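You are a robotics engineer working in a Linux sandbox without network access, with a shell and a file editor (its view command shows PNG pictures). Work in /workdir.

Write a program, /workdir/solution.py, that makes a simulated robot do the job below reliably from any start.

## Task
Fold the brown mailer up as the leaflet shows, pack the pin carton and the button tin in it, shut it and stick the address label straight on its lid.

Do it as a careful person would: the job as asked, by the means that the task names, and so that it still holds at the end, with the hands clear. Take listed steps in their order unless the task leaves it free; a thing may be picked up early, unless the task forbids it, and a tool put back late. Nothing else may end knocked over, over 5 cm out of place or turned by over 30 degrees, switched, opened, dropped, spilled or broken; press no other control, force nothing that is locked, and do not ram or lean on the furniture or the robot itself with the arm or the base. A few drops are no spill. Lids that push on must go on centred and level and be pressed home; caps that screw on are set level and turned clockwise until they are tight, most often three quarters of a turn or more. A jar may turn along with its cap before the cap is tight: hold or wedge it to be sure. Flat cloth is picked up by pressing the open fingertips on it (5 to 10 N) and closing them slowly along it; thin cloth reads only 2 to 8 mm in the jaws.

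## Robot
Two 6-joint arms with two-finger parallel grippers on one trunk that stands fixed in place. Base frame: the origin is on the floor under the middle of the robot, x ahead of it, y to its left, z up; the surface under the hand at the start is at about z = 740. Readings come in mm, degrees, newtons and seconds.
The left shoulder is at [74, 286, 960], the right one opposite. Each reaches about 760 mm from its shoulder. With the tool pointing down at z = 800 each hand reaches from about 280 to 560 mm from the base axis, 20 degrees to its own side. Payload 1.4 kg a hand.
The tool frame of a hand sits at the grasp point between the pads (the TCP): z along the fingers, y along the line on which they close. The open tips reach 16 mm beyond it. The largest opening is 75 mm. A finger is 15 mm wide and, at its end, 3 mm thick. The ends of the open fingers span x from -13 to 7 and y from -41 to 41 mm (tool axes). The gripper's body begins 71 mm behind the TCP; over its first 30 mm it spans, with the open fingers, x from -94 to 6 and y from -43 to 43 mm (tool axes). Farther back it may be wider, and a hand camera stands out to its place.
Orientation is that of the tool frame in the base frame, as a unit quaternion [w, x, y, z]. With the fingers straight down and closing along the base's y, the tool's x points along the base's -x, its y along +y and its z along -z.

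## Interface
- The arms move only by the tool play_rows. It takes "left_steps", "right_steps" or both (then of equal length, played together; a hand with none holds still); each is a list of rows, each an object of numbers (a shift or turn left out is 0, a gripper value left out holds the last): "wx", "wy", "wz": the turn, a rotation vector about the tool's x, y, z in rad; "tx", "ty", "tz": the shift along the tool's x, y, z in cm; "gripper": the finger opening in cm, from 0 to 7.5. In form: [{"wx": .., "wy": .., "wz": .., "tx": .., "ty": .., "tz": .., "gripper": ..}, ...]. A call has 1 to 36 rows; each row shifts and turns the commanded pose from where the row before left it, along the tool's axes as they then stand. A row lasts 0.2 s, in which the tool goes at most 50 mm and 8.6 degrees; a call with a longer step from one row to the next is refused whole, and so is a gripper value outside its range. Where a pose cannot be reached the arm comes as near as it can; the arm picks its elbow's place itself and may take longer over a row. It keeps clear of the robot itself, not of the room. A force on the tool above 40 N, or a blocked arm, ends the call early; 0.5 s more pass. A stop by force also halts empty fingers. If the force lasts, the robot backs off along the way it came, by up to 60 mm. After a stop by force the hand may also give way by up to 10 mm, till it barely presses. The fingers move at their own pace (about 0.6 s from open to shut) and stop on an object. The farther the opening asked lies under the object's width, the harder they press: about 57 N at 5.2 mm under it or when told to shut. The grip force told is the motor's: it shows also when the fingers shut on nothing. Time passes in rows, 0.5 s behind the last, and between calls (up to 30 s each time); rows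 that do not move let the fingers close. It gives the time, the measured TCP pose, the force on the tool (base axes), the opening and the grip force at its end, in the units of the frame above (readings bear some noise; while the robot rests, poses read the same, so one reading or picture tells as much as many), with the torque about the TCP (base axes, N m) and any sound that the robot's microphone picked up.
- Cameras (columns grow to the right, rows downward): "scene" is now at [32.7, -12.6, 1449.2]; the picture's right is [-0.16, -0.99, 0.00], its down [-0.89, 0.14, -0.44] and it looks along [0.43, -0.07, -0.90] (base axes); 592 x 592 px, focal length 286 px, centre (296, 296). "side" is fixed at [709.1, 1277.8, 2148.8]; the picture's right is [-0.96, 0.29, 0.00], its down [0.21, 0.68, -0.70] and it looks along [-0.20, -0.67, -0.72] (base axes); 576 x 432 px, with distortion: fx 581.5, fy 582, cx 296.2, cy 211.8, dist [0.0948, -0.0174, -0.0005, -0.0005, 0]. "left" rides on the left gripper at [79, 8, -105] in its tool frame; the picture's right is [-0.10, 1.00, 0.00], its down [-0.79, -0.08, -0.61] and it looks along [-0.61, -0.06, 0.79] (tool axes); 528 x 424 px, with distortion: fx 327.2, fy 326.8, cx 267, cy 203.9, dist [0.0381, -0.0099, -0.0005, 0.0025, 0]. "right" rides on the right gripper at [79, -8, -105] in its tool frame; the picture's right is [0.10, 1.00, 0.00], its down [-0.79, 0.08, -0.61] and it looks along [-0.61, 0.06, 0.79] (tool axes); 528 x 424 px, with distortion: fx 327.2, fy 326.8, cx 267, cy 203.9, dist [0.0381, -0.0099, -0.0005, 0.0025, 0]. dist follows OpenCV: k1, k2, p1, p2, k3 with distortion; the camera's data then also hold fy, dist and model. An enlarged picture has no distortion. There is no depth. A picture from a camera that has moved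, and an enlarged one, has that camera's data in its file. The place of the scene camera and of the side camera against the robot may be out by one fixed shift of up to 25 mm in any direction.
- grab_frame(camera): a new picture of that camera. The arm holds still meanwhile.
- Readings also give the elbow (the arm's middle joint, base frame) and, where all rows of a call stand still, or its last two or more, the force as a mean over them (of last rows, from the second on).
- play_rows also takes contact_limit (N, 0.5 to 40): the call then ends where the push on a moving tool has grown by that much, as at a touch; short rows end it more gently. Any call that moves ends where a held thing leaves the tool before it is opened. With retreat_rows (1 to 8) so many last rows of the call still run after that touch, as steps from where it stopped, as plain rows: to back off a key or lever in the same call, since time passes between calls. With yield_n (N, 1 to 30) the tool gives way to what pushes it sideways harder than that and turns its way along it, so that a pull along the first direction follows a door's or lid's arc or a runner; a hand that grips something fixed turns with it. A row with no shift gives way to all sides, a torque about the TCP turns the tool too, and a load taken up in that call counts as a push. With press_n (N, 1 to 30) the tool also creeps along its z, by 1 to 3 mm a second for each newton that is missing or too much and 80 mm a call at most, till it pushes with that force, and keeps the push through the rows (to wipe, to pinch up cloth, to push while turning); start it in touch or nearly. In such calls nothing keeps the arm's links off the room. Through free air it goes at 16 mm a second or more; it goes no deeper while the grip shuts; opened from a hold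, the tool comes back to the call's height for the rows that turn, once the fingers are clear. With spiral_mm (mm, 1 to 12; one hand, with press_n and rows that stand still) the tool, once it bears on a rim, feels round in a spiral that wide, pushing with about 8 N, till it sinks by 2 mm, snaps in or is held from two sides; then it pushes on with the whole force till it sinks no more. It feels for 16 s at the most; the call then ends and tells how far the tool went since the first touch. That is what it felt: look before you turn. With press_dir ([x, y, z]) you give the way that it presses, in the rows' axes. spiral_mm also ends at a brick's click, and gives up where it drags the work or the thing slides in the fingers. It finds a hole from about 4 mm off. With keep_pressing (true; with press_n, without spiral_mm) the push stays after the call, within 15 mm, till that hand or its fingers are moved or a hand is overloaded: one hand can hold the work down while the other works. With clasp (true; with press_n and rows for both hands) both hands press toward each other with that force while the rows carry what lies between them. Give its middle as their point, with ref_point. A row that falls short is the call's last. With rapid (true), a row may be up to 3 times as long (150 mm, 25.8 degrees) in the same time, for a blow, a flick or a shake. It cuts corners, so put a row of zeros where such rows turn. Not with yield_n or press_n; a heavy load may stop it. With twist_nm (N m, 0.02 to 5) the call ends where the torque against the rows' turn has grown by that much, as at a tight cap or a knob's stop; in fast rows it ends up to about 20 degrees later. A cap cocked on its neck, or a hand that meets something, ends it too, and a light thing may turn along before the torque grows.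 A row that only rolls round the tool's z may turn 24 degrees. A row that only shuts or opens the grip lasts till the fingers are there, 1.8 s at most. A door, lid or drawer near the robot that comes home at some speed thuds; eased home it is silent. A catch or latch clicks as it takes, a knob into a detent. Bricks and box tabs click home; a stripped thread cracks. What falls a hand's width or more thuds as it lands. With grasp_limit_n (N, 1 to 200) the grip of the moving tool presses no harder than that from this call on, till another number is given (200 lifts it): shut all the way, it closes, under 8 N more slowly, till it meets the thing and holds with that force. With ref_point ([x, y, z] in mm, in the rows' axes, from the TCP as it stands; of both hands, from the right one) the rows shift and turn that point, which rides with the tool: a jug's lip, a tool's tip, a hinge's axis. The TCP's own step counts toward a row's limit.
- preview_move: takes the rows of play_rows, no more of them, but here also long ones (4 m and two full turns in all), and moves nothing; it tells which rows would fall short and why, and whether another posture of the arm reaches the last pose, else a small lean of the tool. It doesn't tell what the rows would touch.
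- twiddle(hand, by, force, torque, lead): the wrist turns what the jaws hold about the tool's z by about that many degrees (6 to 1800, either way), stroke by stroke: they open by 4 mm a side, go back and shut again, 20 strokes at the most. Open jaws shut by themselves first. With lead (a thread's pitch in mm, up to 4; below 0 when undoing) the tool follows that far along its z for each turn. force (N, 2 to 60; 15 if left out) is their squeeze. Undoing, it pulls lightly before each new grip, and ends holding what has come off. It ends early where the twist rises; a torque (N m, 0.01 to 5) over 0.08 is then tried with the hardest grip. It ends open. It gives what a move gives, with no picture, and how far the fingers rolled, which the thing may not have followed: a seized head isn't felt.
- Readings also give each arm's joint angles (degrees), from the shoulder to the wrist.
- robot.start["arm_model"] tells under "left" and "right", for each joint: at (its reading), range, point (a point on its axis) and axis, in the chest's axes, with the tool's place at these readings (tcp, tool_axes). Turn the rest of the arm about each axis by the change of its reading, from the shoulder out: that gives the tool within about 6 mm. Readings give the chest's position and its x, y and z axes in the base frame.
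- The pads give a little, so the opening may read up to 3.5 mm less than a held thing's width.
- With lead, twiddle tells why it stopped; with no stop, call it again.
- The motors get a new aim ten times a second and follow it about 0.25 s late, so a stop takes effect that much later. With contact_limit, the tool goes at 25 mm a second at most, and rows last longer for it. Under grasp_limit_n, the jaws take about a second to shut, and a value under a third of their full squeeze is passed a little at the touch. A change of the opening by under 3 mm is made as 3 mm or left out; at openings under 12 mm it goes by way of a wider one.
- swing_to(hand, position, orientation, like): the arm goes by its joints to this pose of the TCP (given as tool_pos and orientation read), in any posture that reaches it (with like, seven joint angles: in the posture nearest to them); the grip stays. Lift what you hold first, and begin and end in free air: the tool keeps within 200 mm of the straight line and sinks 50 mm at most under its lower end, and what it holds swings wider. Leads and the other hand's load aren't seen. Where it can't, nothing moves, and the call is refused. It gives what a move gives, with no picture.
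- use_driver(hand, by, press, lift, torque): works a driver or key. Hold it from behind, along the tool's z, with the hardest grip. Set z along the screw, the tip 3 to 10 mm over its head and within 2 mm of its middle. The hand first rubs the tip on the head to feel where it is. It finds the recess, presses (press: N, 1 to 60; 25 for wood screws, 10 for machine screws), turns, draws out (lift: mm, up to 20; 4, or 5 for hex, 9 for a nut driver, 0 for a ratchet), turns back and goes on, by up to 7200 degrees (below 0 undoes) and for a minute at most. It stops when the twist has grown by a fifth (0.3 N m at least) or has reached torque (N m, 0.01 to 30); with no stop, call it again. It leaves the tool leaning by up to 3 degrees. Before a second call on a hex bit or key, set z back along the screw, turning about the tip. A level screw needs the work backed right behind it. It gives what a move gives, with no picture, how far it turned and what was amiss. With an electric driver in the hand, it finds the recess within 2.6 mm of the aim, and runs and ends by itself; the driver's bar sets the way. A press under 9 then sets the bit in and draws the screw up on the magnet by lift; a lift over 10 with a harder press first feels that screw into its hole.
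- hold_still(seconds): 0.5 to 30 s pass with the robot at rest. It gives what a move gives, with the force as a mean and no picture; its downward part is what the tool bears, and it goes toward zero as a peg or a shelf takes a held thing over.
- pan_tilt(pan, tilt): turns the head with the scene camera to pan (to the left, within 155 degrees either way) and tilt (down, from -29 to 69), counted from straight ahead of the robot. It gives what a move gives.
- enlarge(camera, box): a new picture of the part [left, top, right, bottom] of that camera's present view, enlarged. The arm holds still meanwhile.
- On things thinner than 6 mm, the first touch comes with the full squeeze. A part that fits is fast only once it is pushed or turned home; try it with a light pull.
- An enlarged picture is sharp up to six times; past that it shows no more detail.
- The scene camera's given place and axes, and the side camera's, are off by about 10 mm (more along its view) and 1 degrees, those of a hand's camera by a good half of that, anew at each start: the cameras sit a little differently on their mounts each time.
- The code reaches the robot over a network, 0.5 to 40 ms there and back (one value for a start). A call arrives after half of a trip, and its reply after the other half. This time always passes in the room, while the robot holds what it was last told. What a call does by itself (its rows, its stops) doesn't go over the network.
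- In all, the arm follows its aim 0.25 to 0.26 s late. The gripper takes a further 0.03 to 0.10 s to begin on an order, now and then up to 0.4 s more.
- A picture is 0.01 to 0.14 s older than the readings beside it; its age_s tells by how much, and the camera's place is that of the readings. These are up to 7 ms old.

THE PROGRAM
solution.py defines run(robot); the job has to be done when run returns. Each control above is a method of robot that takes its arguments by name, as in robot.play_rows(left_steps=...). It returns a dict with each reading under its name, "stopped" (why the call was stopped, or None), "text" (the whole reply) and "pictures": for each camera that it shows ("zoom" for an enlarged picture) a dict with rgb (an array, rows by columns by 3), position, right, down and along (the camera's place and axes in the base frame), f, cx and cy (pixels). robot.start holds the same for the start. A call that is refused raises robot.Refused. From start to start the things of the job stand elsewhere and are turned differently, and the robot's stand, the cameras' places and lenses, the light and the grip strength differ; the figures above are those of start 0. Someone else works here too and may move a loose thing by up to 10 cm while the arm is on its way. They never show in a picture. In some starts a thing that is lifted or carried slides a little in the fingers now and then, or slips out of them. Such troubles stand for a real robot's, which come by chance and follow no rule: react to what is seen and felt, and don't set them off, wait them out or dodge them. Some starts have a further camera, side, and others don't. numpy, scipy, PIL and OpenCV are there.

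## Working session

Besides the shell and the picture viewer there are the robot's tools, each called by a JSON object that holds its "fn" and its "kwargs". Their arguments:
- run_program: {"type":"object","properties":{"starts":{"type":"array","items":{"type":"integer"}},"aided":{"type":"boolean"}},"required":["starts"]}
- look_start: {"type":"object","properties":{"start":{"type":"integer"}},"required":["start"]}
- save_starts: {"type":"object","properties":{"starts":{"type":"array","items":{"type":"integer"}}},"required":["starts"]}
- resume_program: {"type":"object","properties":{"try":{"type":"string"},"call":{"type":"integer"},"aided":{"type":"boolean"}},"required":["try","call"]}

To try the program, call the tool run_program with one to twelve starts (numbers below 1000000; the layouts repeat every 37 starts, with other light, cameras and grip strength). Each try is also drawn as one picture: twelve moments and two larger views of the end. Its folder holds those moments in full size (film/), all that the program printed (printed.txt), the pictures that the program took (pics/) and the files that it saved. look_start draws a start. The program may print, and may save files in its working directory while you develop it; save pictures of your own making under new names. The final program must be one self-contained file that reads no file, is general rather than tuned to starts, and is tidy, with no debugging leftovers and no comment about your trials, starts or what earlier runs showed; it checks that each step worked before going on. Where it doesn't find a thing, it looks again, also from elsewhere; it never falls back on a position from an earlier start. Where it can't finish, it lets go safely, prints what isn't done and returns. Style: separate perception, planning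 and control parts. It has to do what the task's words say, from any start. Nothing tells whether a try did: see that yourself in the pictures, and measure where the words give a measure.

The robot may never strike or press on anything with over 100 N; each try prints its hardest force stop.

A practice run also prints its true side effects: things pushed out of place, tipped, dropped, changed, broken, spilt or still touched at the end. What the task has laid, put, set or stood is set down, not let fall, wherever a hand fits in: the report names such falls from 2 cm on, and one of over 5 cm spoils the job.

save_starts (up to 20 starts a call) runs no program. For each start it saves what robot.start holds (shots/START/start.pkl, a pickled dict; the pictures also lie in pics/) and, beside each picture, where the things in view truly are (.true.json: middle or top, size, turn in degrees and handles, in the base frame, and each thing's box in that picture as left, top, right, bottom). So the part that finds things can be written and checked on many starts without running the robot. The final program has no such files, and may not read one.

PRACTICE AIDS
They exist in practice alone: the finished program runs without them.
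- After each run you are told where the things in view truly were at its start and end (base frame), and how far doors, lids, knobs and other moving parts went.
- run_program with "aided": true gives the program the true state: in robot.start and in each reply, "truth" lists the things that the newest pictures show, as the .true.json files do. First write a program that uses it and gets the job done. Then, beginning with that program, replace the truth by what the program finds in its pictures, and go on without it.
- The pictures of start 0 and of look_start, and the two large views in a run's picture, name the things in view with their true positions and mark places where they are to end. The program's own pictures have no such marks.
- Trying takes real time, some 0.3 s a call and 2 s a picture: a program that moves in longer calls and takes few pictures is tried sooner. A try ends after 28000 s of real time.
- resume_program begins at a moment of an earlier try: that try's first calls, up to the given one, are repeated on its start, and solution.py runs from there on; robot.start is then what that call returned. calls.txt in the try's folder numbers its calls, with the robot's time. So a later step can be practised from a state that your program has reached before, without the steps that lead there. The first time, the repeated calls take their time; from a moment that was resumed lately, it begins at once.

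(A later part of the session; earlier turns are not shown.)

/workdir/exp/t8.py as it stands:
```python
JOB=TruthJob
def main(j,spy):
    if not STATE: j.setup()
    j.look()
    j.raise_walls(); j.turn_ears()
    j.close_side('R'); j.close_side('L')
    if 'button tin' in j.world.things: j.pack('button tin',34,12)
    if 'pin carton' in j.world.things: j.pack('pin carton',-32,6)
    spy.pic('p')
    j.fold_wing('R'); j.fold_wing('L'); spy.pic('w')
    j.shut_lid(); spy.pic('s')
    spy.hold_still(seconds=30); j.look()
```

```bash
cd /workdir && wc -l src/*.py dev/*.py exp/t8.py && cat mk.sh && cat src/a_geom.py src/b_model.py
```

```text
  288 src/a_geom.py
  128 src/b_model.py
  334 src/d_plan.py
  343 src/e_strokes.py
  136 src/f_control.py
  169 src/g_job.py
   47 dev/flat.py
  120 dev/h.py
   67 dev/lib.py
   15 dev/mont.py
   12 exp/t8.py
 1659 total
#!/bin/bash
# mk.sh exp/file [run call]
cd /workdir; cat src/*.py dev/h.py ${2:+runs/$2/ck$3.txt} $1 > solution.py; python3 -m py_compile solution.py
import re
from collections import namedtuple
from functools import cached_property
from itertools import groupby, product

import cv2
import numpy as np
from scipy.ndimage import map_coordinates
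from scipy.optimize import least_squares
from scipy.sparse import coo_matrix
from scipy.sparse.csgraph import dijkstra
from scipy.spatial.transform import Rotation

HANDS = ("left", "right")
EX, EY, EZ = np.eye(3)


class Trouble(Exception):
    """A step could not be done."""


# =========================================================================== geometry

def rot(vector):
    """Rotation matrices of rotation vectors (rad)."""
    vector = np.asarray(vector, float)
    if vector.ndim == 1:
        return cv2.Rodrigues(vector)[0]
    return Rotation.from_rotvec(vector.reshape(-1, 3)).as_matrix().reshape(vector.shape + (3,))


def rotvec(matrix):
    return Rotation.from_matrix(matrix[:3, :3]).as_rotvec()


def turn(axis, degrees):
    return rot(np.radians(degrees)[..., None] * np.asarray(axis, float))


def frame(position=(0, 0, 0), rotation=np.eye(3)):
    T = np.zeros(np.broadcast_shapes(np.shape(position)[:-1], np.shape(rotation)[:-2]) + (4, 4))
    T[..., :3, :3], T[..., :3, 3], T[..., 3, 3] = rotation, position, 1
    return T


def small_frame(six):
    """Frame of a rotation vector followed by a shift."""
    return frame(six[3:], rot(six[:3]))


def level_frame(place, z):
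    """Frames of places (x, y, yaw) at a height."""
    place = np.asarray(place, float)
    return frame(place * [1, 1, 0] + z * EZ, turn(EZ, place[..., 2]))


def inverse(T):
    return frame(-T[:3, :3].T @ T[:3, 3], T[:3, :3].T)


def apply(T, points):
    return np.asarray(points, float) @ T[:3, :3].T + T[:3, 3]


def about(point, axis, degrees):
    """Frame that turns about a line."""
    R = turn(axis, degrees)
    return frame(point - R @ point, R)


def norm(v):
    return np.linalg.norm(v, axis=-1)


def unit(v):
    return v / np.maximum(norm(v)[..., None], 1e-12)


def sind(degrees):
    return np.sin(np.radians(degrees))


def cosd(degrees):
    return np.cos(np.radians(degrees))


def bearing(v):
    return np.degrees(np.arctan2(v[..., 1], v[..., 0]))


def wrap(degrees, period=360):
    return (degrees + period / 2) % period - period / 2


def gap(A, B):
    """Distance (mm) and angle (degrees) between frames."""
    cosine = ((A[..., :3, :3] * B[..., :3, :3]).sum((-1, -2)) - 1) / 2
    return norm(A[..., :3, 3] - B[..., :3, 3]), np.degrees(np.arccos(np.clip(cosine, -1, 1)))


def blend(A, B, share):
    share = np.asarray(share)[..., None]
    step = rotvec(A[:3, :3].T @ B[:3, :3])
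    return frame(A[:3, 3] + share * (B[:3, 3] - A[:3, 3]), A[:3, :3] @ rot(step * share))


def between(A, B, mm, degrees):
    """Frames that lead from A to B in steps no longer than given."""
    far, angle = gap(A, B)
    count = int(max(1, np.ceil(far / mm), np.ceil(angle / degrees)))
    return blend(A, B, np.arange(1, count + 1) / count)


def rectangle(length, width):
    return np.array([[1, -1, 0], [1, 1, 0], [-1, 1, 0], [-1, -1, 0]]) * [length / 2, width / 2, 0]


def along_outline(outline, spacing, trim=0):
    """Points along an anticlockwise outline, and the outward normal at each."""
    points, normals = [], []
    for a, b in zip(outline, np.roll(outline, -1, 0)):
        length = norm(b - a)
        count = int(np.ceil((length - 2 * trim) / spacing))
        for i in range(count):
            points.append(a + unit(b - a) * (trim + (i + 0.5) * (length - 2 * trim) / count))
            normals.append(np.cross(unit(b - a), EZ))
    return np.array(points), np.array(normals)


class Prism:
    """A convex anticlockwise outline with a thickness, placed by a frame at its middle plane."""

    def __init__(self, T, outline, thickness):
        self.T, self.outline, self.thickness = T, outline, thickness
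        sides = unit(np.roll(outline, -1, 0) - outline)
        self.normals = np.c_[sides[:, 1], -sides[:, 0]] @ T[:3, :2].T
        self.limits = (self.normals * apply(T, outline)).sum(1)

    def at(self, T):
        return Prism(T, self.outline, self.thickness)

    def distance(self, points):
        beside = (points @ self.normals.T - self.limits).max(-1)
        above = np.abs((points - self.T[:3, 3]) @ self.T[:3, 2]) - self.thickness / 2
        return np.hypot(np.maximum(beside, 0), np.maximum(above, 0)) + np.minimum(np.maximum(beside, above), 0)


# =========================================================================== the robot

JOINTS = [0, 1, 3, 4, 5, 6]
LOW, HIGH = np.radians([[-148, -88, 2, -88, 2, -118], [173, 118, 175, 88, 178, 118]])
SHOULDER = np.array([60, -300, 960.0])
UPPER_ARM, FOREARM, CRANK = 264.0, np.hypot(245, 60), np.arctan2(60, 245)
BEAM = Prism(frame([40, 0, 819]), rectangle(244, 800), 86)
TIP = np.array([0, 0, 16.0])


def attitude(heading, pitch=0, roll=0):
    """Tool rotation: fingers down with the body towards heading, tipped forward, rolled about the heading."""
    return turn(EZ, heading) @ turn(EX, roll) @ turn(EY, -pitch) @ np.diag([-1.0, 1, -1])


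def tool_at(point, rotation, tip=TIP):
    """Tool frame that puts a point of the tool at a point."""
    return frame(point - rotation @ tip, rotation)


def tool_frame(reply, hand):
    w, x, y, z = reply[hand + "_orientation"]
    return frame(reply[hand + "_tool_pos"], Rotation.from_quat([x, y, z, w]).as_matrix())


def linkage(q, side):
    """Tool frames of joint angles, and a point on and the direction of each joint's axis."""
    q1, q2, q3, q4, q5, q6 = np.moveaxis(q, -1, 0)[..., None]
    out, across = np.cos(q1) * EX + np.sin(q1) * EY, np.cos(q1) * EY - np.sin(q1) * EX

    def leaning(angle):
        return np.cos(angle) * EZ + np.sin(angle) * out

    shoulder = SHOULDER + 20 * out
    elbow = shoulder + UPPER_ARM * leaning(q2)
    cuff = elbow + FOREARM * leaning(q2 + q3 - CRANK)
    ahead, below = leaning(q2 + q3 + q4), leaning(q2 + q3 + q4 + np.pi / 2)
    wrist = cuff + 74 * ahead
    z = np.sin(q5) * ahead + np.cos(q5) * across
    x = np.cos(q6) * below + np.sin(q6) * np.cross(z, below)
    mirror = np.array([1, -side, 1.0])
    T = frame((wrist + 166.3 * z + 44 * x) * mirror,
              np.stack([x * mirror, np.cross(z * mirror, x * mirror), z * mirror], -1))
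    points = np.stack([SHOULDER + 0 * out, shoulder, elbow, cuff, wrist - 39.5 * below, wrist + 35.3 * z], -2)
    axes = np.stack([EZ + 0 * out, across, across, across, below, z], -2)
    return T, points * mirror, axes * mirror * -side


def joint_angles(T, side):
    """Joint angles of tool frames, and how many degrees they keep from the arm's limits."""
    mirror = np.array([1, -side, 1.0])
    x, z = T[..., :3, 0] * mirror, T[..., :3, 2] * mirror
    wrist = T[..., :3, 3] * mirror - 166.3 * z - 44 * x - SHOULDER
    q1 = np.arctan2(wrist[..., 1], wrist[..., 0])
    c, s = np.cos(q1), np.sin(q1)
    dip = np.arctan2(-z[..., 2], z[..., 0] * c + z[..., 1] * s)
    q5 = np.arccos(np.clip(z[..., 1] * c - z[..., 0] * s, -1, 1))
    below = -np.stack([np.sin(dip) * c, np.sin(dip) * s, np.cos(dip)], -1)
    q6 = np.arctan2((np.cross(z, below) * x).sum(-1), (below * x).sum(-1))
    out, up = norm(wrist[..., :2]) - 20 - 74 * np.cos(dip), wrist[..., 2] + 74 * np.sin(dip)
    bend = np.arccos(np.clip((out ** 2 + up ** 2 - UPPER_ARM ** 2 - FOREARM ** 2) / (2 * UPPER_ARM * FOREARM), -1, 1))
    q2 = np.arctan2(out, up) - np.arctan2(FOREARM * np.sin(bend), UPPER_ARM + FOREARM * np.cos(bend))
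    q = np.stack([q1, q2, bend + CRANK, dip - q2 - bend - CRANK + np.pi / 2, q5, q6], -1)
    return q, np.degrees(np.minimum(np.minimum(q - LOW, HIGH - q).min(-1), bend - 0.3))


class Arm:
    """One arm: where its tool truly is for given joint readings, as far as that has been measured."""

    PLAY = np.radians([0.09, 0.07, 0.02, 0.03, 0.08, 0.08])
    FLEX = np.radians([0, 0.081, -0.022, 0.313, 0.176, 0])
    WRIST_PLAY = np.radians([0, 0, 0, 0.15, 0, 0])
    GAIN = np.radians([0.12, -0.28, 0.07, 0.1, -0.21, 0.03])
    MIDDLE = np.radians([40, 35, 75, 60, 90, 0])
    LEAN = about(1000 * EZ, EY, -0.8)
    WEIGHTS = np.triu(np.ones((6, 5)), -1) * np.array([1.47, 0.98, 0.47, 0.4, 0.7]) * 9.81e-3

    # Balls (x, y, z, radius) in the tool frame that stand for one shut finger and for the rest of the hand.
    FINGER = np.array([(x, radius, z, radius) for z, radius, back, count in
                       ((14, 2, -6, 2), (4, 3, -14, 3), (-7, 4, -23, 3), (-20, 6.5, -33, 3), (-36, 10, -45, 3),
                        (-56, 14, -58, 3)) for x in np.linspace(back, 7 - radius, count)])
    PALM = np.array([(x, y, -86, 16) for x in (-80, -56, -32, -8) for y in (-29, 0, 29)]
                    + [(-44, 0, -125, 36), (15, 0, -122, 12), (45, 0, -118, 12), (84, 0, -112, 25)], float)
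    RADII = np.r_[FINGER[:, 3].repeat(2), PALM[:, 3], 36, 42, 50, 45, 50, 50, 50]
    BEHIND_FINGERS, WHOLE = slice(2 * len(FINGER), None), slice(None)

    def __init__(self, start, hand):
        self.hand = hand
        self.side = 1 if hand == "left" else -1
        self.shoulder = SHOULDER * [1, -self.side, 1]
        self.offsets, self.mount_error, self.shift = np.zeros(6), np.zeros(6), np.zeros(3)
        self.q = joint_angles(tool_frame(start, hand), self.side)[0]
        self.aim = self.q.copy()
        self.way = np.zeros(6)
        self.opening = start[hand + "_gripper_width"]

    def strain(self, q):
        """How far the joints lie from their readings through the gears' error and the arm's weight."""
        T, points, axes = linkage(q, self.side)
        hand = (T @ [-40, 0, -90, 1])[..., None, :3]
        centres = np.concatenate([(points[..., 1:4, :] + points[..., 2:5, :]) / 2, points[..., 5:, :], hand], -2)
        levers = self.WEIGHTS @ centres - self.WEIGHTS.sum(1)[:, None] * points
        load = levers[..., 0] * axes[..., 1] - levers[..., 1] * axes[..., 0]
        return self.FLEX * load + self.WRIST_PLAY * np.tanh(load / 0.05) + self.GAIN * (q - self.MIDDLE)

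    def pose_at(self, q, way=0):
        true = q + self.strain(q) - self.PLAY * way + self.offsets
        return frame(self.shift) @ self.LEAN @ linkage(true, self.side)[0]

    @property
    def pose(self):
        return self.pose_at(self.q, self.way)

    @property
    def aimed(self):
        return self.pose_at(self.aim)

    def reach(self, goals, exact=True):
        """Joint readings at which the tool is truly at the goals, and the degrees left to the arm's limits."""
        q = joint_angles(inverse(frame(self.shift) @ self.LEAN) @ goals, self.side)[0]
        straight = q[..., 2] - CRANK - 0.3
        q = q - self.offsets
        if exact:
            q = q - self.strain(q)
        return q, np.degrees(np.minimum(np.minimum(q - LOW, HIGH - q).min(-1), straight))

    @classmethod
    def hand_balls(cls, T, opening):
        finger = cls.FINGER[:, :3] + np.broadcast_to(opening, len(T))[:, None, None] / 2 * EY
        palm = np.broadcast_to(cls.PALM[:, :3], (len(T), len(cls.PALM), 3))
        fingers = np.stack([finger, finger * [1, -1, 1]], 2).reshape(len(T), -1, 3)
        return np.concatenate([fingers, palm], 1) @ T[:, :3, :3].transpose(0, 2, 1) + T[:, None, :3, 3]

    def balls(self, q, opening):
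        """Centres of the balls of RADII for rows of joint readings."""
        T, points, axes = linkage(np.atleast_2d(q) + self.offsets, self.side)
        elbow, cuff, outward = points[:, 2], points[:, 3], self.side * axes[:, 4]
        wrist, motor = points[:, 4] - 39.5 * outward, points[:, 4] + 26 * outward
        links = [wrist, motor] + [cuff + (elbow - cuff) * i / 4 for i in range(5)]
        balls = np.concatenate([self.hand_balls(T, opening), np.stack(links, 1)], 1)
        return apply(frame(self.shift) @ self.LEAN, balls)


# =========================================================================== the things of the job

TABLE = 740.0
TABLE_FRICTION = 0.35
CARD = 2.8
CREASE_SPRING = 0.0115  # N mm for each degree and each mm of a crease's length
ITEM_HEIGHT = 17.0
ITEMS = {"pin carton": (90, 52), "button tin": (80, 50)}


def mirrored(half):
    return half + [(-x, y) for x, y in reversed(half)]


def blank_panels():
    """The flat blank, x to its right and y to its back: name -> (parent, point on the crease, outward, outline)."""
    panels = {
        "base": (None, (0, 0), (0, 1), mirrored([(93.3, -54), (93.3, 54)])),
        "front": ("base", (0, -54), (0, -1),
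                  mirrored([(3, -101), (8, -104), (11, -111.6), (89.9, -111.6), (89.9, -54)])),
        "back": ("base", (0, 54), (0, 1), mirrored([(89.9, 54), (89.9, 112)])),
        "lid": ("back", (0, 112), (0, 1), mirrored([(82.3, 112), (82.3, 216.6)])),
        "tuck": ("lid", (0, 216.6), (0, 1),
                 mirrored([(77.5, 216.6), (77.5, 247), (75.7, 256), (70.5, 263.5), (63, 267.5), (55, 268.7)])),
    }
    ear = [(89.9, 57.6), (137, 57.6), (140.3, 61), (140.3, 95), (115, 108.7), (89.9, 110.2)]
    for letter, s in (("R", 1), ("L", -1)):
        sided = {
            "outer": ("base", (93.3, 0), [(93.3, -55.6), (151.2, -55.6), (151.2, 55.6), (93.3, 55.6)]),
            "top": ("outer" + letter, (151.2, 0), [(151.2, -51.5), (158.1, -51.3), (158.1, 51.3), (151.2, 51.5)]),
            "inner": ("top" + letter, (158.1, 0), [(158.1, -51.3), (215.2, -49), (215.2, 49), (158.1, 51.3)]),
            "back_ear": ("back", (89.9, 83), ear),
            "front_ear": ("front", (89.9, -83), [(x, -y) for x, y in reversed(ear)]),
            "wing": ("lid", (82.3, 164), [(82.3, 115.5), (92, 117.1), (100, 121.1), (108, 127.3), (118, 138.6),
                                          (131.4, 158), (131.4, 193.3), (82.3, 210.6)]),
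        }
        for name, (parent, (x, y), outline) in sided.items():
            panels[name + letter] = (parent, (s * x, y), (s, 0), [(s * a, b) for a, b in outline][::s])
    return {name: (parent, np.r_[point, 0.0], np.r_[outward, 0.0], np.c_[outline, np.zeros(len(outline))])
            for name, (parent, point, outward, outline) in panels.items()}


PANELS = blank_panels()
HULLS = {name: outline[cv2.convexHull(outline[:, :2].astype(np.float32), returnPoints=False).ravel()]
         for name, (_, _, _, outline) in PANELS.items()}


def hanging_on(name):
    """A panel and all that turn with it."""
    return [name] + [each for child in PANELS if PANELS[child][0] == name for each in hanging_on(child)]


def crease_length(name):
    _, _, outward, outline = PANELS[name]
    return np.ptp(outline @ np.cross(outward, EZ))


def side_panels(letter):
    return [name + letter for name in ("outer", "top", "inner", "front_ear", "back_ear")]


class Mailer:
    """Where the mailer lies (x, y, yaw) and how far each crease is folded (degrees).

    Beside the creases, heel is how far the base is tipped to its right, and rear how far to its back.
    """

    def __init__(self, place, **folds):
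        self.place = np.array(place, float)
        self.folds = {**dict.fromkeys([*PANELS, "heel", "rear"], 0.0), **folds}
        self.base = level_frame(self.place, TABLE + CARD / 2)
        self.known = {"base": about(93.3 * np.sign(self["heel"]) * EX, EY, self["heel"]) @ about(54 * EY, -EX, self["rear"])}

    def __getitem__(self, name):
        return self.folds[name]

    def but(self, place=None, **folds):
        return Mailer(self.place if place is None else place, **{**self.folds, **folds})

    def towards(self, other, count):
        """Shapes that lead in equal steps to another one."""
        return [self.but(**{name: self[name] + (other[name] - self[name]) * (i + 1) / count for name in self.folds})
                for i in range(count)]

    def slope(self, name):
        """Degrees between a panel and the table."""
        return np.degrees(np.arccos(np.clip(self.folded(name)[2, 2], -1, 1)))

    def folded(self, name):
        """Frame that takes a panel's points from the flat blank to where they are against the base."""
        if name not in self.known:
            parent, point, outward, _ = PANELS[name]
            self.known[name] = self.folded(parent) @ about(point, [outward[1], -outward[0], 0], self[name])
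        return self.known[name]

    def crease(self, name):
        """Frame on a panel's crease, against the base: x along it, y where the panel lies unfolded, z inward."""
        parent, point, outward, _ = PANELS[name]
        return self.folded(parent) @ frame(point, np.c_[[outward[1], -outward[0], 0], outward, EZ])

    @cached_property
    def solids(self):
        return [Prism(self.folded(name), HULLS[name], CARD) for name in PANELS]

    def side_is_home(self, letter):
        return self["outer" + letter] > 80 and self["top" + letter] + self["inner" + letter] > 168

    def holds(self, item):
        corners = apply(inverse(self.base) @ item.T, item.outline)
        return (np.abs(corners) < [90, 58, 45]).all()

    def lies_flat(self, name):
        return np.abs(apply(self.folded(name), HULLS[name])[:, 2]).max() < 8


class World:
    """What is known of the table and of the things on it."""

    def __init__(self):
        self.mailer = None
        self.things = {}
        self.edge = np.array([1, 0, -330.0])

    def on_table(self, points):
        """How far points lie behind the table's near edge."""
        return points[..., :2] @ self.edge[:2] + self.edge[2]
```

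```bash
cd /workdir && cat src/d_plan.py
```

```text
# =========================================================================== planning: room and reach

Step = namedtuple("Step", "pose opening pace wait squeeze force foot exact shape",
                  defaults=(15, 0, 200, None, TIP, False, None))
Step.__doc__ = """A tool pose, reached at pace (mm a row) and kept for wait (s).

The tool exerts force with its point foot; shape is the mailer as it then is.
"""
Plan = namedtuple("Plan", "arm stroke helper hold")


class Stroke:
    """What one hand does, against the mailer's base: it comes to the first step, works, and leaves."""

    def __init__(self, work, leave, footing=(), touches=(), merit=0):
        self.work, self.leave, self.touches, self.merit = work, leave, touches, merit
        self.steps = work + leave
        self.footing = np.reshape(footing, (-1, 3))
        self.poses = np.array([step.pose for step in self.steps])
        self.openings = np.array([step.opening for step in self.steps], float)

    def room(self, balls, mailer):
        """Least room between an arm's balls at each step and those panels that they are not to touch."""
        shapes, least = [step.shape or mailer for step in self.steps], 500
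        for shape in set(shapes):
            rows = balls[[each is shape for each in shapes]]
            spared = [solid for name, solid in zip(PANELS, shape.solids)
                      if name not in self.touches and not shape.lies_flat(name)]
            least = min(least, clearance(rows, shape.solids, Arm.BEHIND_FINGERS).min(), clearance(rows, spared).min())
        return least


def roomy(strokes, mailer, least=2):
    """Those strokes in which the hand keeps clear of the mailer; more room is a merit."""
    kept = []
    for stroke in strokes:
        room = stroke.room(Arm.hand_balls(stroke.poses, stroke.openings), mailer)
        if room >= least:
            stroke.merit += 2 * min(room, 10) + min(room, 22)
            kept.append(stroke)
    return kept


def clearance(balls, solids, part=Arm.WHOLE):
    """For each row of an arm's balls, the room between them and the nearest solid."""
    room = np.full(len(balls), 500.0)
    for solid in solids:
        room = np.minimum(room, (solid.distance(balls[:, part]) - Arm.RADII[:balls.shape[1]][part]).min(1))
    return room


def apart(balls, others):
    """For each row of an arm's balls, the room between them and the other arm."""
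    squares = (balls ** 2).sum(-1)[..., None] + (others ** 2).sum(-1) - 2 * balls @ others.T
    return (np.sqrt(np.abs(squares)) - Arm.RADII[:, None] - Arm.RADII).min((1, 2))


def height(balls, part):
    return (balls[:, part, 2] - Arm.RADII[part]).min(1) - TABLE


def sweep(arm, start, end, mm=40, degrees=7):
    """Rows of a straight move in joint space."""
    T = linkage(np.linspace(start, end, 21), arm.side)[0]
    far, angle = gap(T[:-1], T[1:])
    count = int(max(1, np.ceil(20 * max(far.max() / mm, angle.max() / degrees))))
    return np.linspace(start, end, count + 1)[1:]


class Planner:
    """Chooses hands, strokes, ways through free air, and places for the mailer."""

    HANDY = np.array([430, 0, -90])  # the place of the mailer that suits both hands best

    def __init__(self, world, arms):
        self.world, self.arms = world, arms
        self.random = np.random.default_rng(0)

    def other(self, arm):
        return next(each for each in self.arms if each is not arm)

    def room(self, balls, spare=()):
        """Room of an arm's balls from the robot's body and the things beside the mailer."""
        things = [solid for name, solid in self.world.things.items() if name not in spare]
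        return clearance(balls, things + [BEAM])

    def path(self, arm, goal, opening, load=None):
        """Rows that take an arm through free air to the joint readings goal; load holds points of what it carries."""
        other, mailer = self.other(arm), self.world.mailer
        others = other.balls(other.aim, other.opening)[0]

        def room(rows):
            balls = arm.balls(rows, opening)
            rooms = [self.room(balls), apart(balls, others) - 10, height(balls, Arm.WHOLE)]
            if mailer:
                rooms.append(clearance(apply(inverse(mailer.base), balls), mailer.solids))
            if load is not None:
                carried = np.array([apply(T, load) for T in arm.pose_at(rows)])
                rooms += [solid.distance(apply(inverse(mailer.base), carried)).min(1) for solid in mailer.solids]
                rooms += [solid.distance(carried).min(1) for solid in self.world.things.values()]
            return np.array(rooms), balls[:, 0]

        ends, tips = room(np.array([arm.aim, goal]))

        def free(a, b):
            rows = sweep(arm, a, b, 15, 5)
            left, tip = room(rows)
            needed = np.minimum(25, (ends[:, None] - 3 + 0.1 * norm(tip[:, None] - tips)).min(2))
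            return (left >= needed).all()

        if free(arm.aim, goal):
            return sweep(arm, arm.aim, goal)
        nodes = np.vstack([arm.aim, goal, self.stations(arm, goal)])
        lengths = norm((nodes[:, None] - nodes) * [3, 3, 3, 1.5, 1.5, 1]) + 0.2
        checked = set()
        for _ in range(1500):
            cost, before = dijkstra(lengths, indices=1, return_predecessors=True)
            if not np.isfinite(cost[0]):
                break
            route = [0]
            while route[-1] != 1:
                route.append(before[route[-1]])
            for a, b in zip(route, route[1:]):
                if (a, b) not in checked and not free(nodes[a], nodes[b]):
                    lengths[a, b] = lengths[b, a] = 0
                    break
                checked.add((a, b))
            else:
                return np.vstack([sweep(arm, nodes[a], nodes[b]) for a, b in zip(route, route[1:])])
        raise Trouble(f"no free way for the {arm.hand} arm")

    def stations(self, arm, goal):
        """Postures by way of which an arm may go to goal."""
        ends = arm.pose_at(np.array([arm.aim, goal]))
        poses = [frame(up * EZ) @ T @ frame(-back * EZ) for T in ends
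                 for up, back in ((40, 0), (100, 0), (180, 0), (0, 50), (0, 110), (70, 70))]
        for share in self.random.uniform(0, 1, 50):
            T = arm.pose_at(arm.aim + share * (goal - arm.aim))
            poses.append(frame(self.random.uniform([-130, -150, 0], [100, 150, 220])) @ T)
        rows, slack = arm.reach(np.array(poses))
        return np.vstack([rows[slack > 3], self.parked(arm)])

    @staticmethod
    def parked(arm):
        return arm.reach(frame([250, 440 * arm.side, 1010], attitude(15 * arm.side)))[0]

    @staticmethod
    def slack(arm, stroke, bases):
        """Degrees that an arm keeps from its limits in a stroke, for each frame of the mailer's base."""
        rows, slack = arm.reach(bases[:, None] @ stroke.poses, exact=False)
        jumps = np.abs(np.diff(rows, axis=1)).max((1, 2)) > 1.3
        return np.where(jumps, -1, slack.min(1))

    def try_stroke(self, arm, stroke, base, margin, spare=()):
        """The arm's balls through a stroke, or None if it would run into something."""
        if (self.world.on_table(apply(base, stroke.footing)) < 8 + margin).any():
            return None
        balls = arm.balls(arm.reach(base @ stroke.poses, exact=False)[0], stroke.openings)
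        if self.room(balls, spare).min() < 6 + margin or height(balls, Arm.BEHIND_FINGERS).min() < 3:
            return None
        if height(balls, Arm.WHOLE).min() < -5:
            return None
        return balls if stroke.room(apply(inverse(base), balls), self.world.mailer) >= 1 else None

    def choose(self, strokes, holds, bases, margin=0, spare=(), arms=None):
        """The first of the bases at which one of the strokes can be done, and the best plan for it there.

        The other hand does one of the holds meanwhile, unless that is None.
        """
        def ranked(options):
            pairs = list(product(arms or self.arms, options))
            slack = np.array([self.slack(arm, stroke, bases) for arm, stroke in pairs]).reshape(-1, len(bases))
            merit = np.array([stroke.merit for _, stroke in pairs])[:, None]
            return pairs, np.where(slack > 2.5 + margin / 4, np.minimum(slack, 20) + merit, -np.inf)

        def fitting(pairs, scores, base):
            for i in np.argsort(-scores)[:np.isfinite(scores).sum()]:
                balls = self.try_stroke(*pairs[i], base, margin, spare)
                if balls is not None:
                    yield (*pairs[i], balls)

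        if not strokes or holds == []:
            return None, None
        pairs, scores = ranked(strokes)
        indices = np.flatnonzero(np.isfinite(scores).any(0))
        bases, scores = bases[indices], scores[:, indices]
        helping, help_scores = ranked(holds) if holds and len(bases) else (None, None)
        for k, base in enumerate(bases):
            helpers = None
            for arm, stroke, balls in fitting(pairs, scores[:, k], base):
                if not holds:
                    return indices[k], Plan(arm, stroke, None, None)
                if helpers is None:
                    helpers = list(fitting(helping, help_scores[:, k], base))
                pairings = [(apart(balls, others[len(hold.work) - 1]).min(), rank, helper, hold)
                            for rank, (helper, hold, others) in enumerate(helpers) if helper is not arm]
                pairings = [each for each in pairings if each[0] > 18 + margin / 2]
                if pairings:
                    return indices[k], Plan(arm, stroke, *max(pairings, key=lambda p: min(p[0], 70) - p[1] / 2)[2:])
        return None, None

    def here(self, strokes, holds=None, **options):
        return self.choose(strokes, holds, self.world.mailer.base[None], **options)[1]

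    def slides(self, turning):
        """Places to which the mailer can be slid, what it costs to get there, and the place before each."""
        mailer = self.world.mailer
        axes = [np.arange(250, 620, 20), np.arange(-320, 380, 20), np.arange(0, 360, 10.0) if turning else mailer.place[2:]]
        places = np.stack(np.meshgrid(*axes, indexing="ij"), -1)
        index = np.arange(places.size // 3).reshape(places.shape[:3])
        places = places.reshape(-1, 3)
        start = (norm((places - mailer.place)[:, :2]) + abs(wrap(places[:, 2] - mailer.place[2]))).argmin()

        cell, corner = 4, np.array([-100, -800, 0])
        floor = np.stack(np.meshgrid(np.arange(300), np.arange(400), 0, indexing="ij"), -1)[:, :, 0] * cell + corner
        floor = floor + (TABLE + 5) * EZ
        free = np.min([solid.distance(floor) for solid in self.world.things.values()] + [norm(floor[..., :2]) - 60], 0)
        rim = np.vstack([apply(mailer.folded(name), np.vstack([hull, along_outline(hull, 30, 10)[0]]))
                         for name, hull in HULLS.items()])
        turned = rim @ turn(EZ, axes[2]).transpose(0, 2, 1)
        spots = (places[::len(axes[2]), None, None, :2] + turned[..., :2]).reshape(len(places), -1, 2)
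        cells = np.clip(np.round((spots - corner[:2]) / cell).astype(int), 0, [299, 399])
        room = free[cells[..., 0], cells[..., 1]].min(1)
        room = np.minimum(room, np.where(rim[:, 2] > 25, spots[..., 0] - 165, 500).min(1))
        support = np.minimum(self.world.on_table(places), self.world.on_table(spots.mean(1))) - 35
        room = np.minimum(room, support)
        toll = 1 + (np.maximum(30 - room, 0) / 8) ** 2 + 20 * np.maximum(4 - room, 0)

        sources, targets, costs = [], [], []
        for dx, dy, dyaw in product((-1, 0, 1), (-1, 0, 1), (-1, 0, 1) if turning else [0]):
            a = index[max(0, -dx):len(axes[0]) - max(0, dx), max(0, -dy):len(axes[1]) - max(0, dy)].ravel()
            b = np.roll(index, (-dx, -dy, -dyaw), (0, 1, 2)).ravel()[a]
            sources.append(a), targets.append(b)
            costs.append(norm(np.array([20 * dx, 20 * dy, 20 * dyaw])) * (toll[a] + toll[b]) / 2)
        graph = coo_matrix((np.concatenate(costs), (np.concatenate(sources), np.concatenate(targets))))
        cost, before = dijkstra(graph.tocsr(), indices=start, return_predecessors=True)
        corners = level_frame(places, 0)[:, :2] @ np.c_[HULLS["base"], np.ones(4)].T
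        steady = self.world.on_table(corners.transpose(0, 2, 1)).min(1) > 0
        return places, np.where(steady & (room > 10), cost, np.inf), before

    def route(self, strokes, holds=None, turning=False):
        """Places through which the mailer is slid to where one of the strokes can be done."""
        places, cost, before = self.slides(turning)
        cost = cost + 2 * np.hypot(norm(places[:, :2] - self.HANDY[:2]), 2 * wrap(places[:, 2] - self.HANDY[2]))
        order = np.argsort(cost)[:np.isfinite(cost).sum()]
        for margin in (12, 5):
            for first in range(0, len(order), 200):
                chunk = order[first:first + 200]
                found, _ = self.choose(strokes, holds, level_frame(places[chunk], TABLE + CARD / 2), margin)
                if found is not None:
                    nodes = [chunk[found]]
                    while before[nodes[-1]] >= 0:
                        nodes.append(before[nodes[-1]])
                    route = np.vstack([self.world.mailer.place, places[nodes[-2::-1] or nodes]])
                    route[:, 2] = np.unwrap(route[:, 2], period=360)
                    route[1:-1] = (route[:-2] + 2 * route[1:-1] + route[2:]) / 4
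                    return route
        return None

    def drag(self, route, grips):
        """The plan by which one hand slides the mailer as far as it can along a route, and where that ends."""
        if route is None:
            return None
        bases = level_frame(route, TABLE + CARD / 2)
        best, longest = None, min(3, len(route))
        for arm, grip in product(self.arms, grips):
            carry = Stroke(grip.work[-1:], grip.leave, grip.footing, grip.touches)
            slack = np.minimum(self.slack(arm, carry, bases), self.slack(arm, grip, bases[:1]))
            count = np.r_[slack > 3, False].argmin()
            if count + 1 <= longest or self.try_stroke(arm, grip, bases[0], 0) is None:
                continue
            count = next((i for i in range(1, count) if self.try_stroke(arm, carry, bases[i], 0) is None), count)
            score = count + (min(slack[:count].min(), 20) + grip.merit + 50) / 200
            if score > longest:
                best, longest = (arm, grip, count), score
        if best is None:
            return None
        arm, grip, count = best
        holding = grip.work[-1]._replace(pace=10, wait=0)
        moves = frame((1.5 if holding.force is None else 0) * EZ) @ inverse(bases[0]) @ bases[:count]
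        poses = moves @ holding.pose
        work = grip.work + [holding._replace(pose=pose, force=None if holding.force is None else
                                             holding.force + TABLE_FRICTION * norm(holding.force) * unit(way))
                            for pose, way in zip(poses, np.gradient(poses[:, :3, 3], axis=0))]
        work.append(holding._replace(pose=poses[-1]))
        leave = [step._replace(pose=moves[-1] @ step.pose) for step in grip.leave]
        return Plan(arm, Stroke(work, leave), None, None), route[count - 1]

    def shift(self, strokes, holds):
        """A plan that takes the mailer towards where one of the strokes can be done, and the place it leads to.

        Pressing fingertips can slide the mailer but not turn it; for that it is taken by a flap, lifted if need be.
        """
        mailer = self.world.mailer
        route = self.route(strokes, holds, turning=True)
        if route is None:
            return None
        grips = handles(mailer)
        drag = self.drag(route, grips)
        if drag:
            return drag
        for name in EDGES:
            if mailer[name] <= RAISED:
                more = handles(mailer.but(**{name: RAISED + 2}), [name])
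                plan = self.drag(route, more) and self.here(lifts(mailer, name))
                if plan:
                    return plan, mailer.place
                grips += more
        return self.drag(self.route(grips), presses(mailer))

    def fetch(self, name):
        """A plan that slides an item to where it is easier to pick up, and the shift that it makes."""
        world, item = self.world, self.world.things[name]
        rim = apply(item.T, np.vstack([item.outline, along_outline(item.outline, 20)[0]]))

        def room(shift):
            points = rim + shift
            rooms = [solid.distance(points).min() for each, solid in world.things.items() if each != name]
            rooms += [solid.distance(apply(inverse(world.mailer.base), points)).min() for solid in world.mailer.solids]
            return min(rooms + [world.on_table(points.mean(0)) - 10])

        def cost(shift):
            far = norm((item.T[:3, 3] + shift - self.arms[0].shoulder)[:2])
            return abs(far - 390) + 0.3 * norm(shift) + 2 * max(0, 50 - room(shift))

        shifts = [length * turn(EZ, angle)[:, 0] for length in (40, 80, 120, 160) for angle in range(0, 360, 20)]
        for shift in sorted(shifts, key=cost):
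            if all(room(shift * share) > min(12, room(0 * shift) - 1) for share in np.linspace(0.1, 1, 10)):
                plan = self.here(item_slides(world.mailer, item, shift), spare=[name])
                if plan:
                    return plan, shift
        raise Trouble(f"the {name} is out of reach")
```

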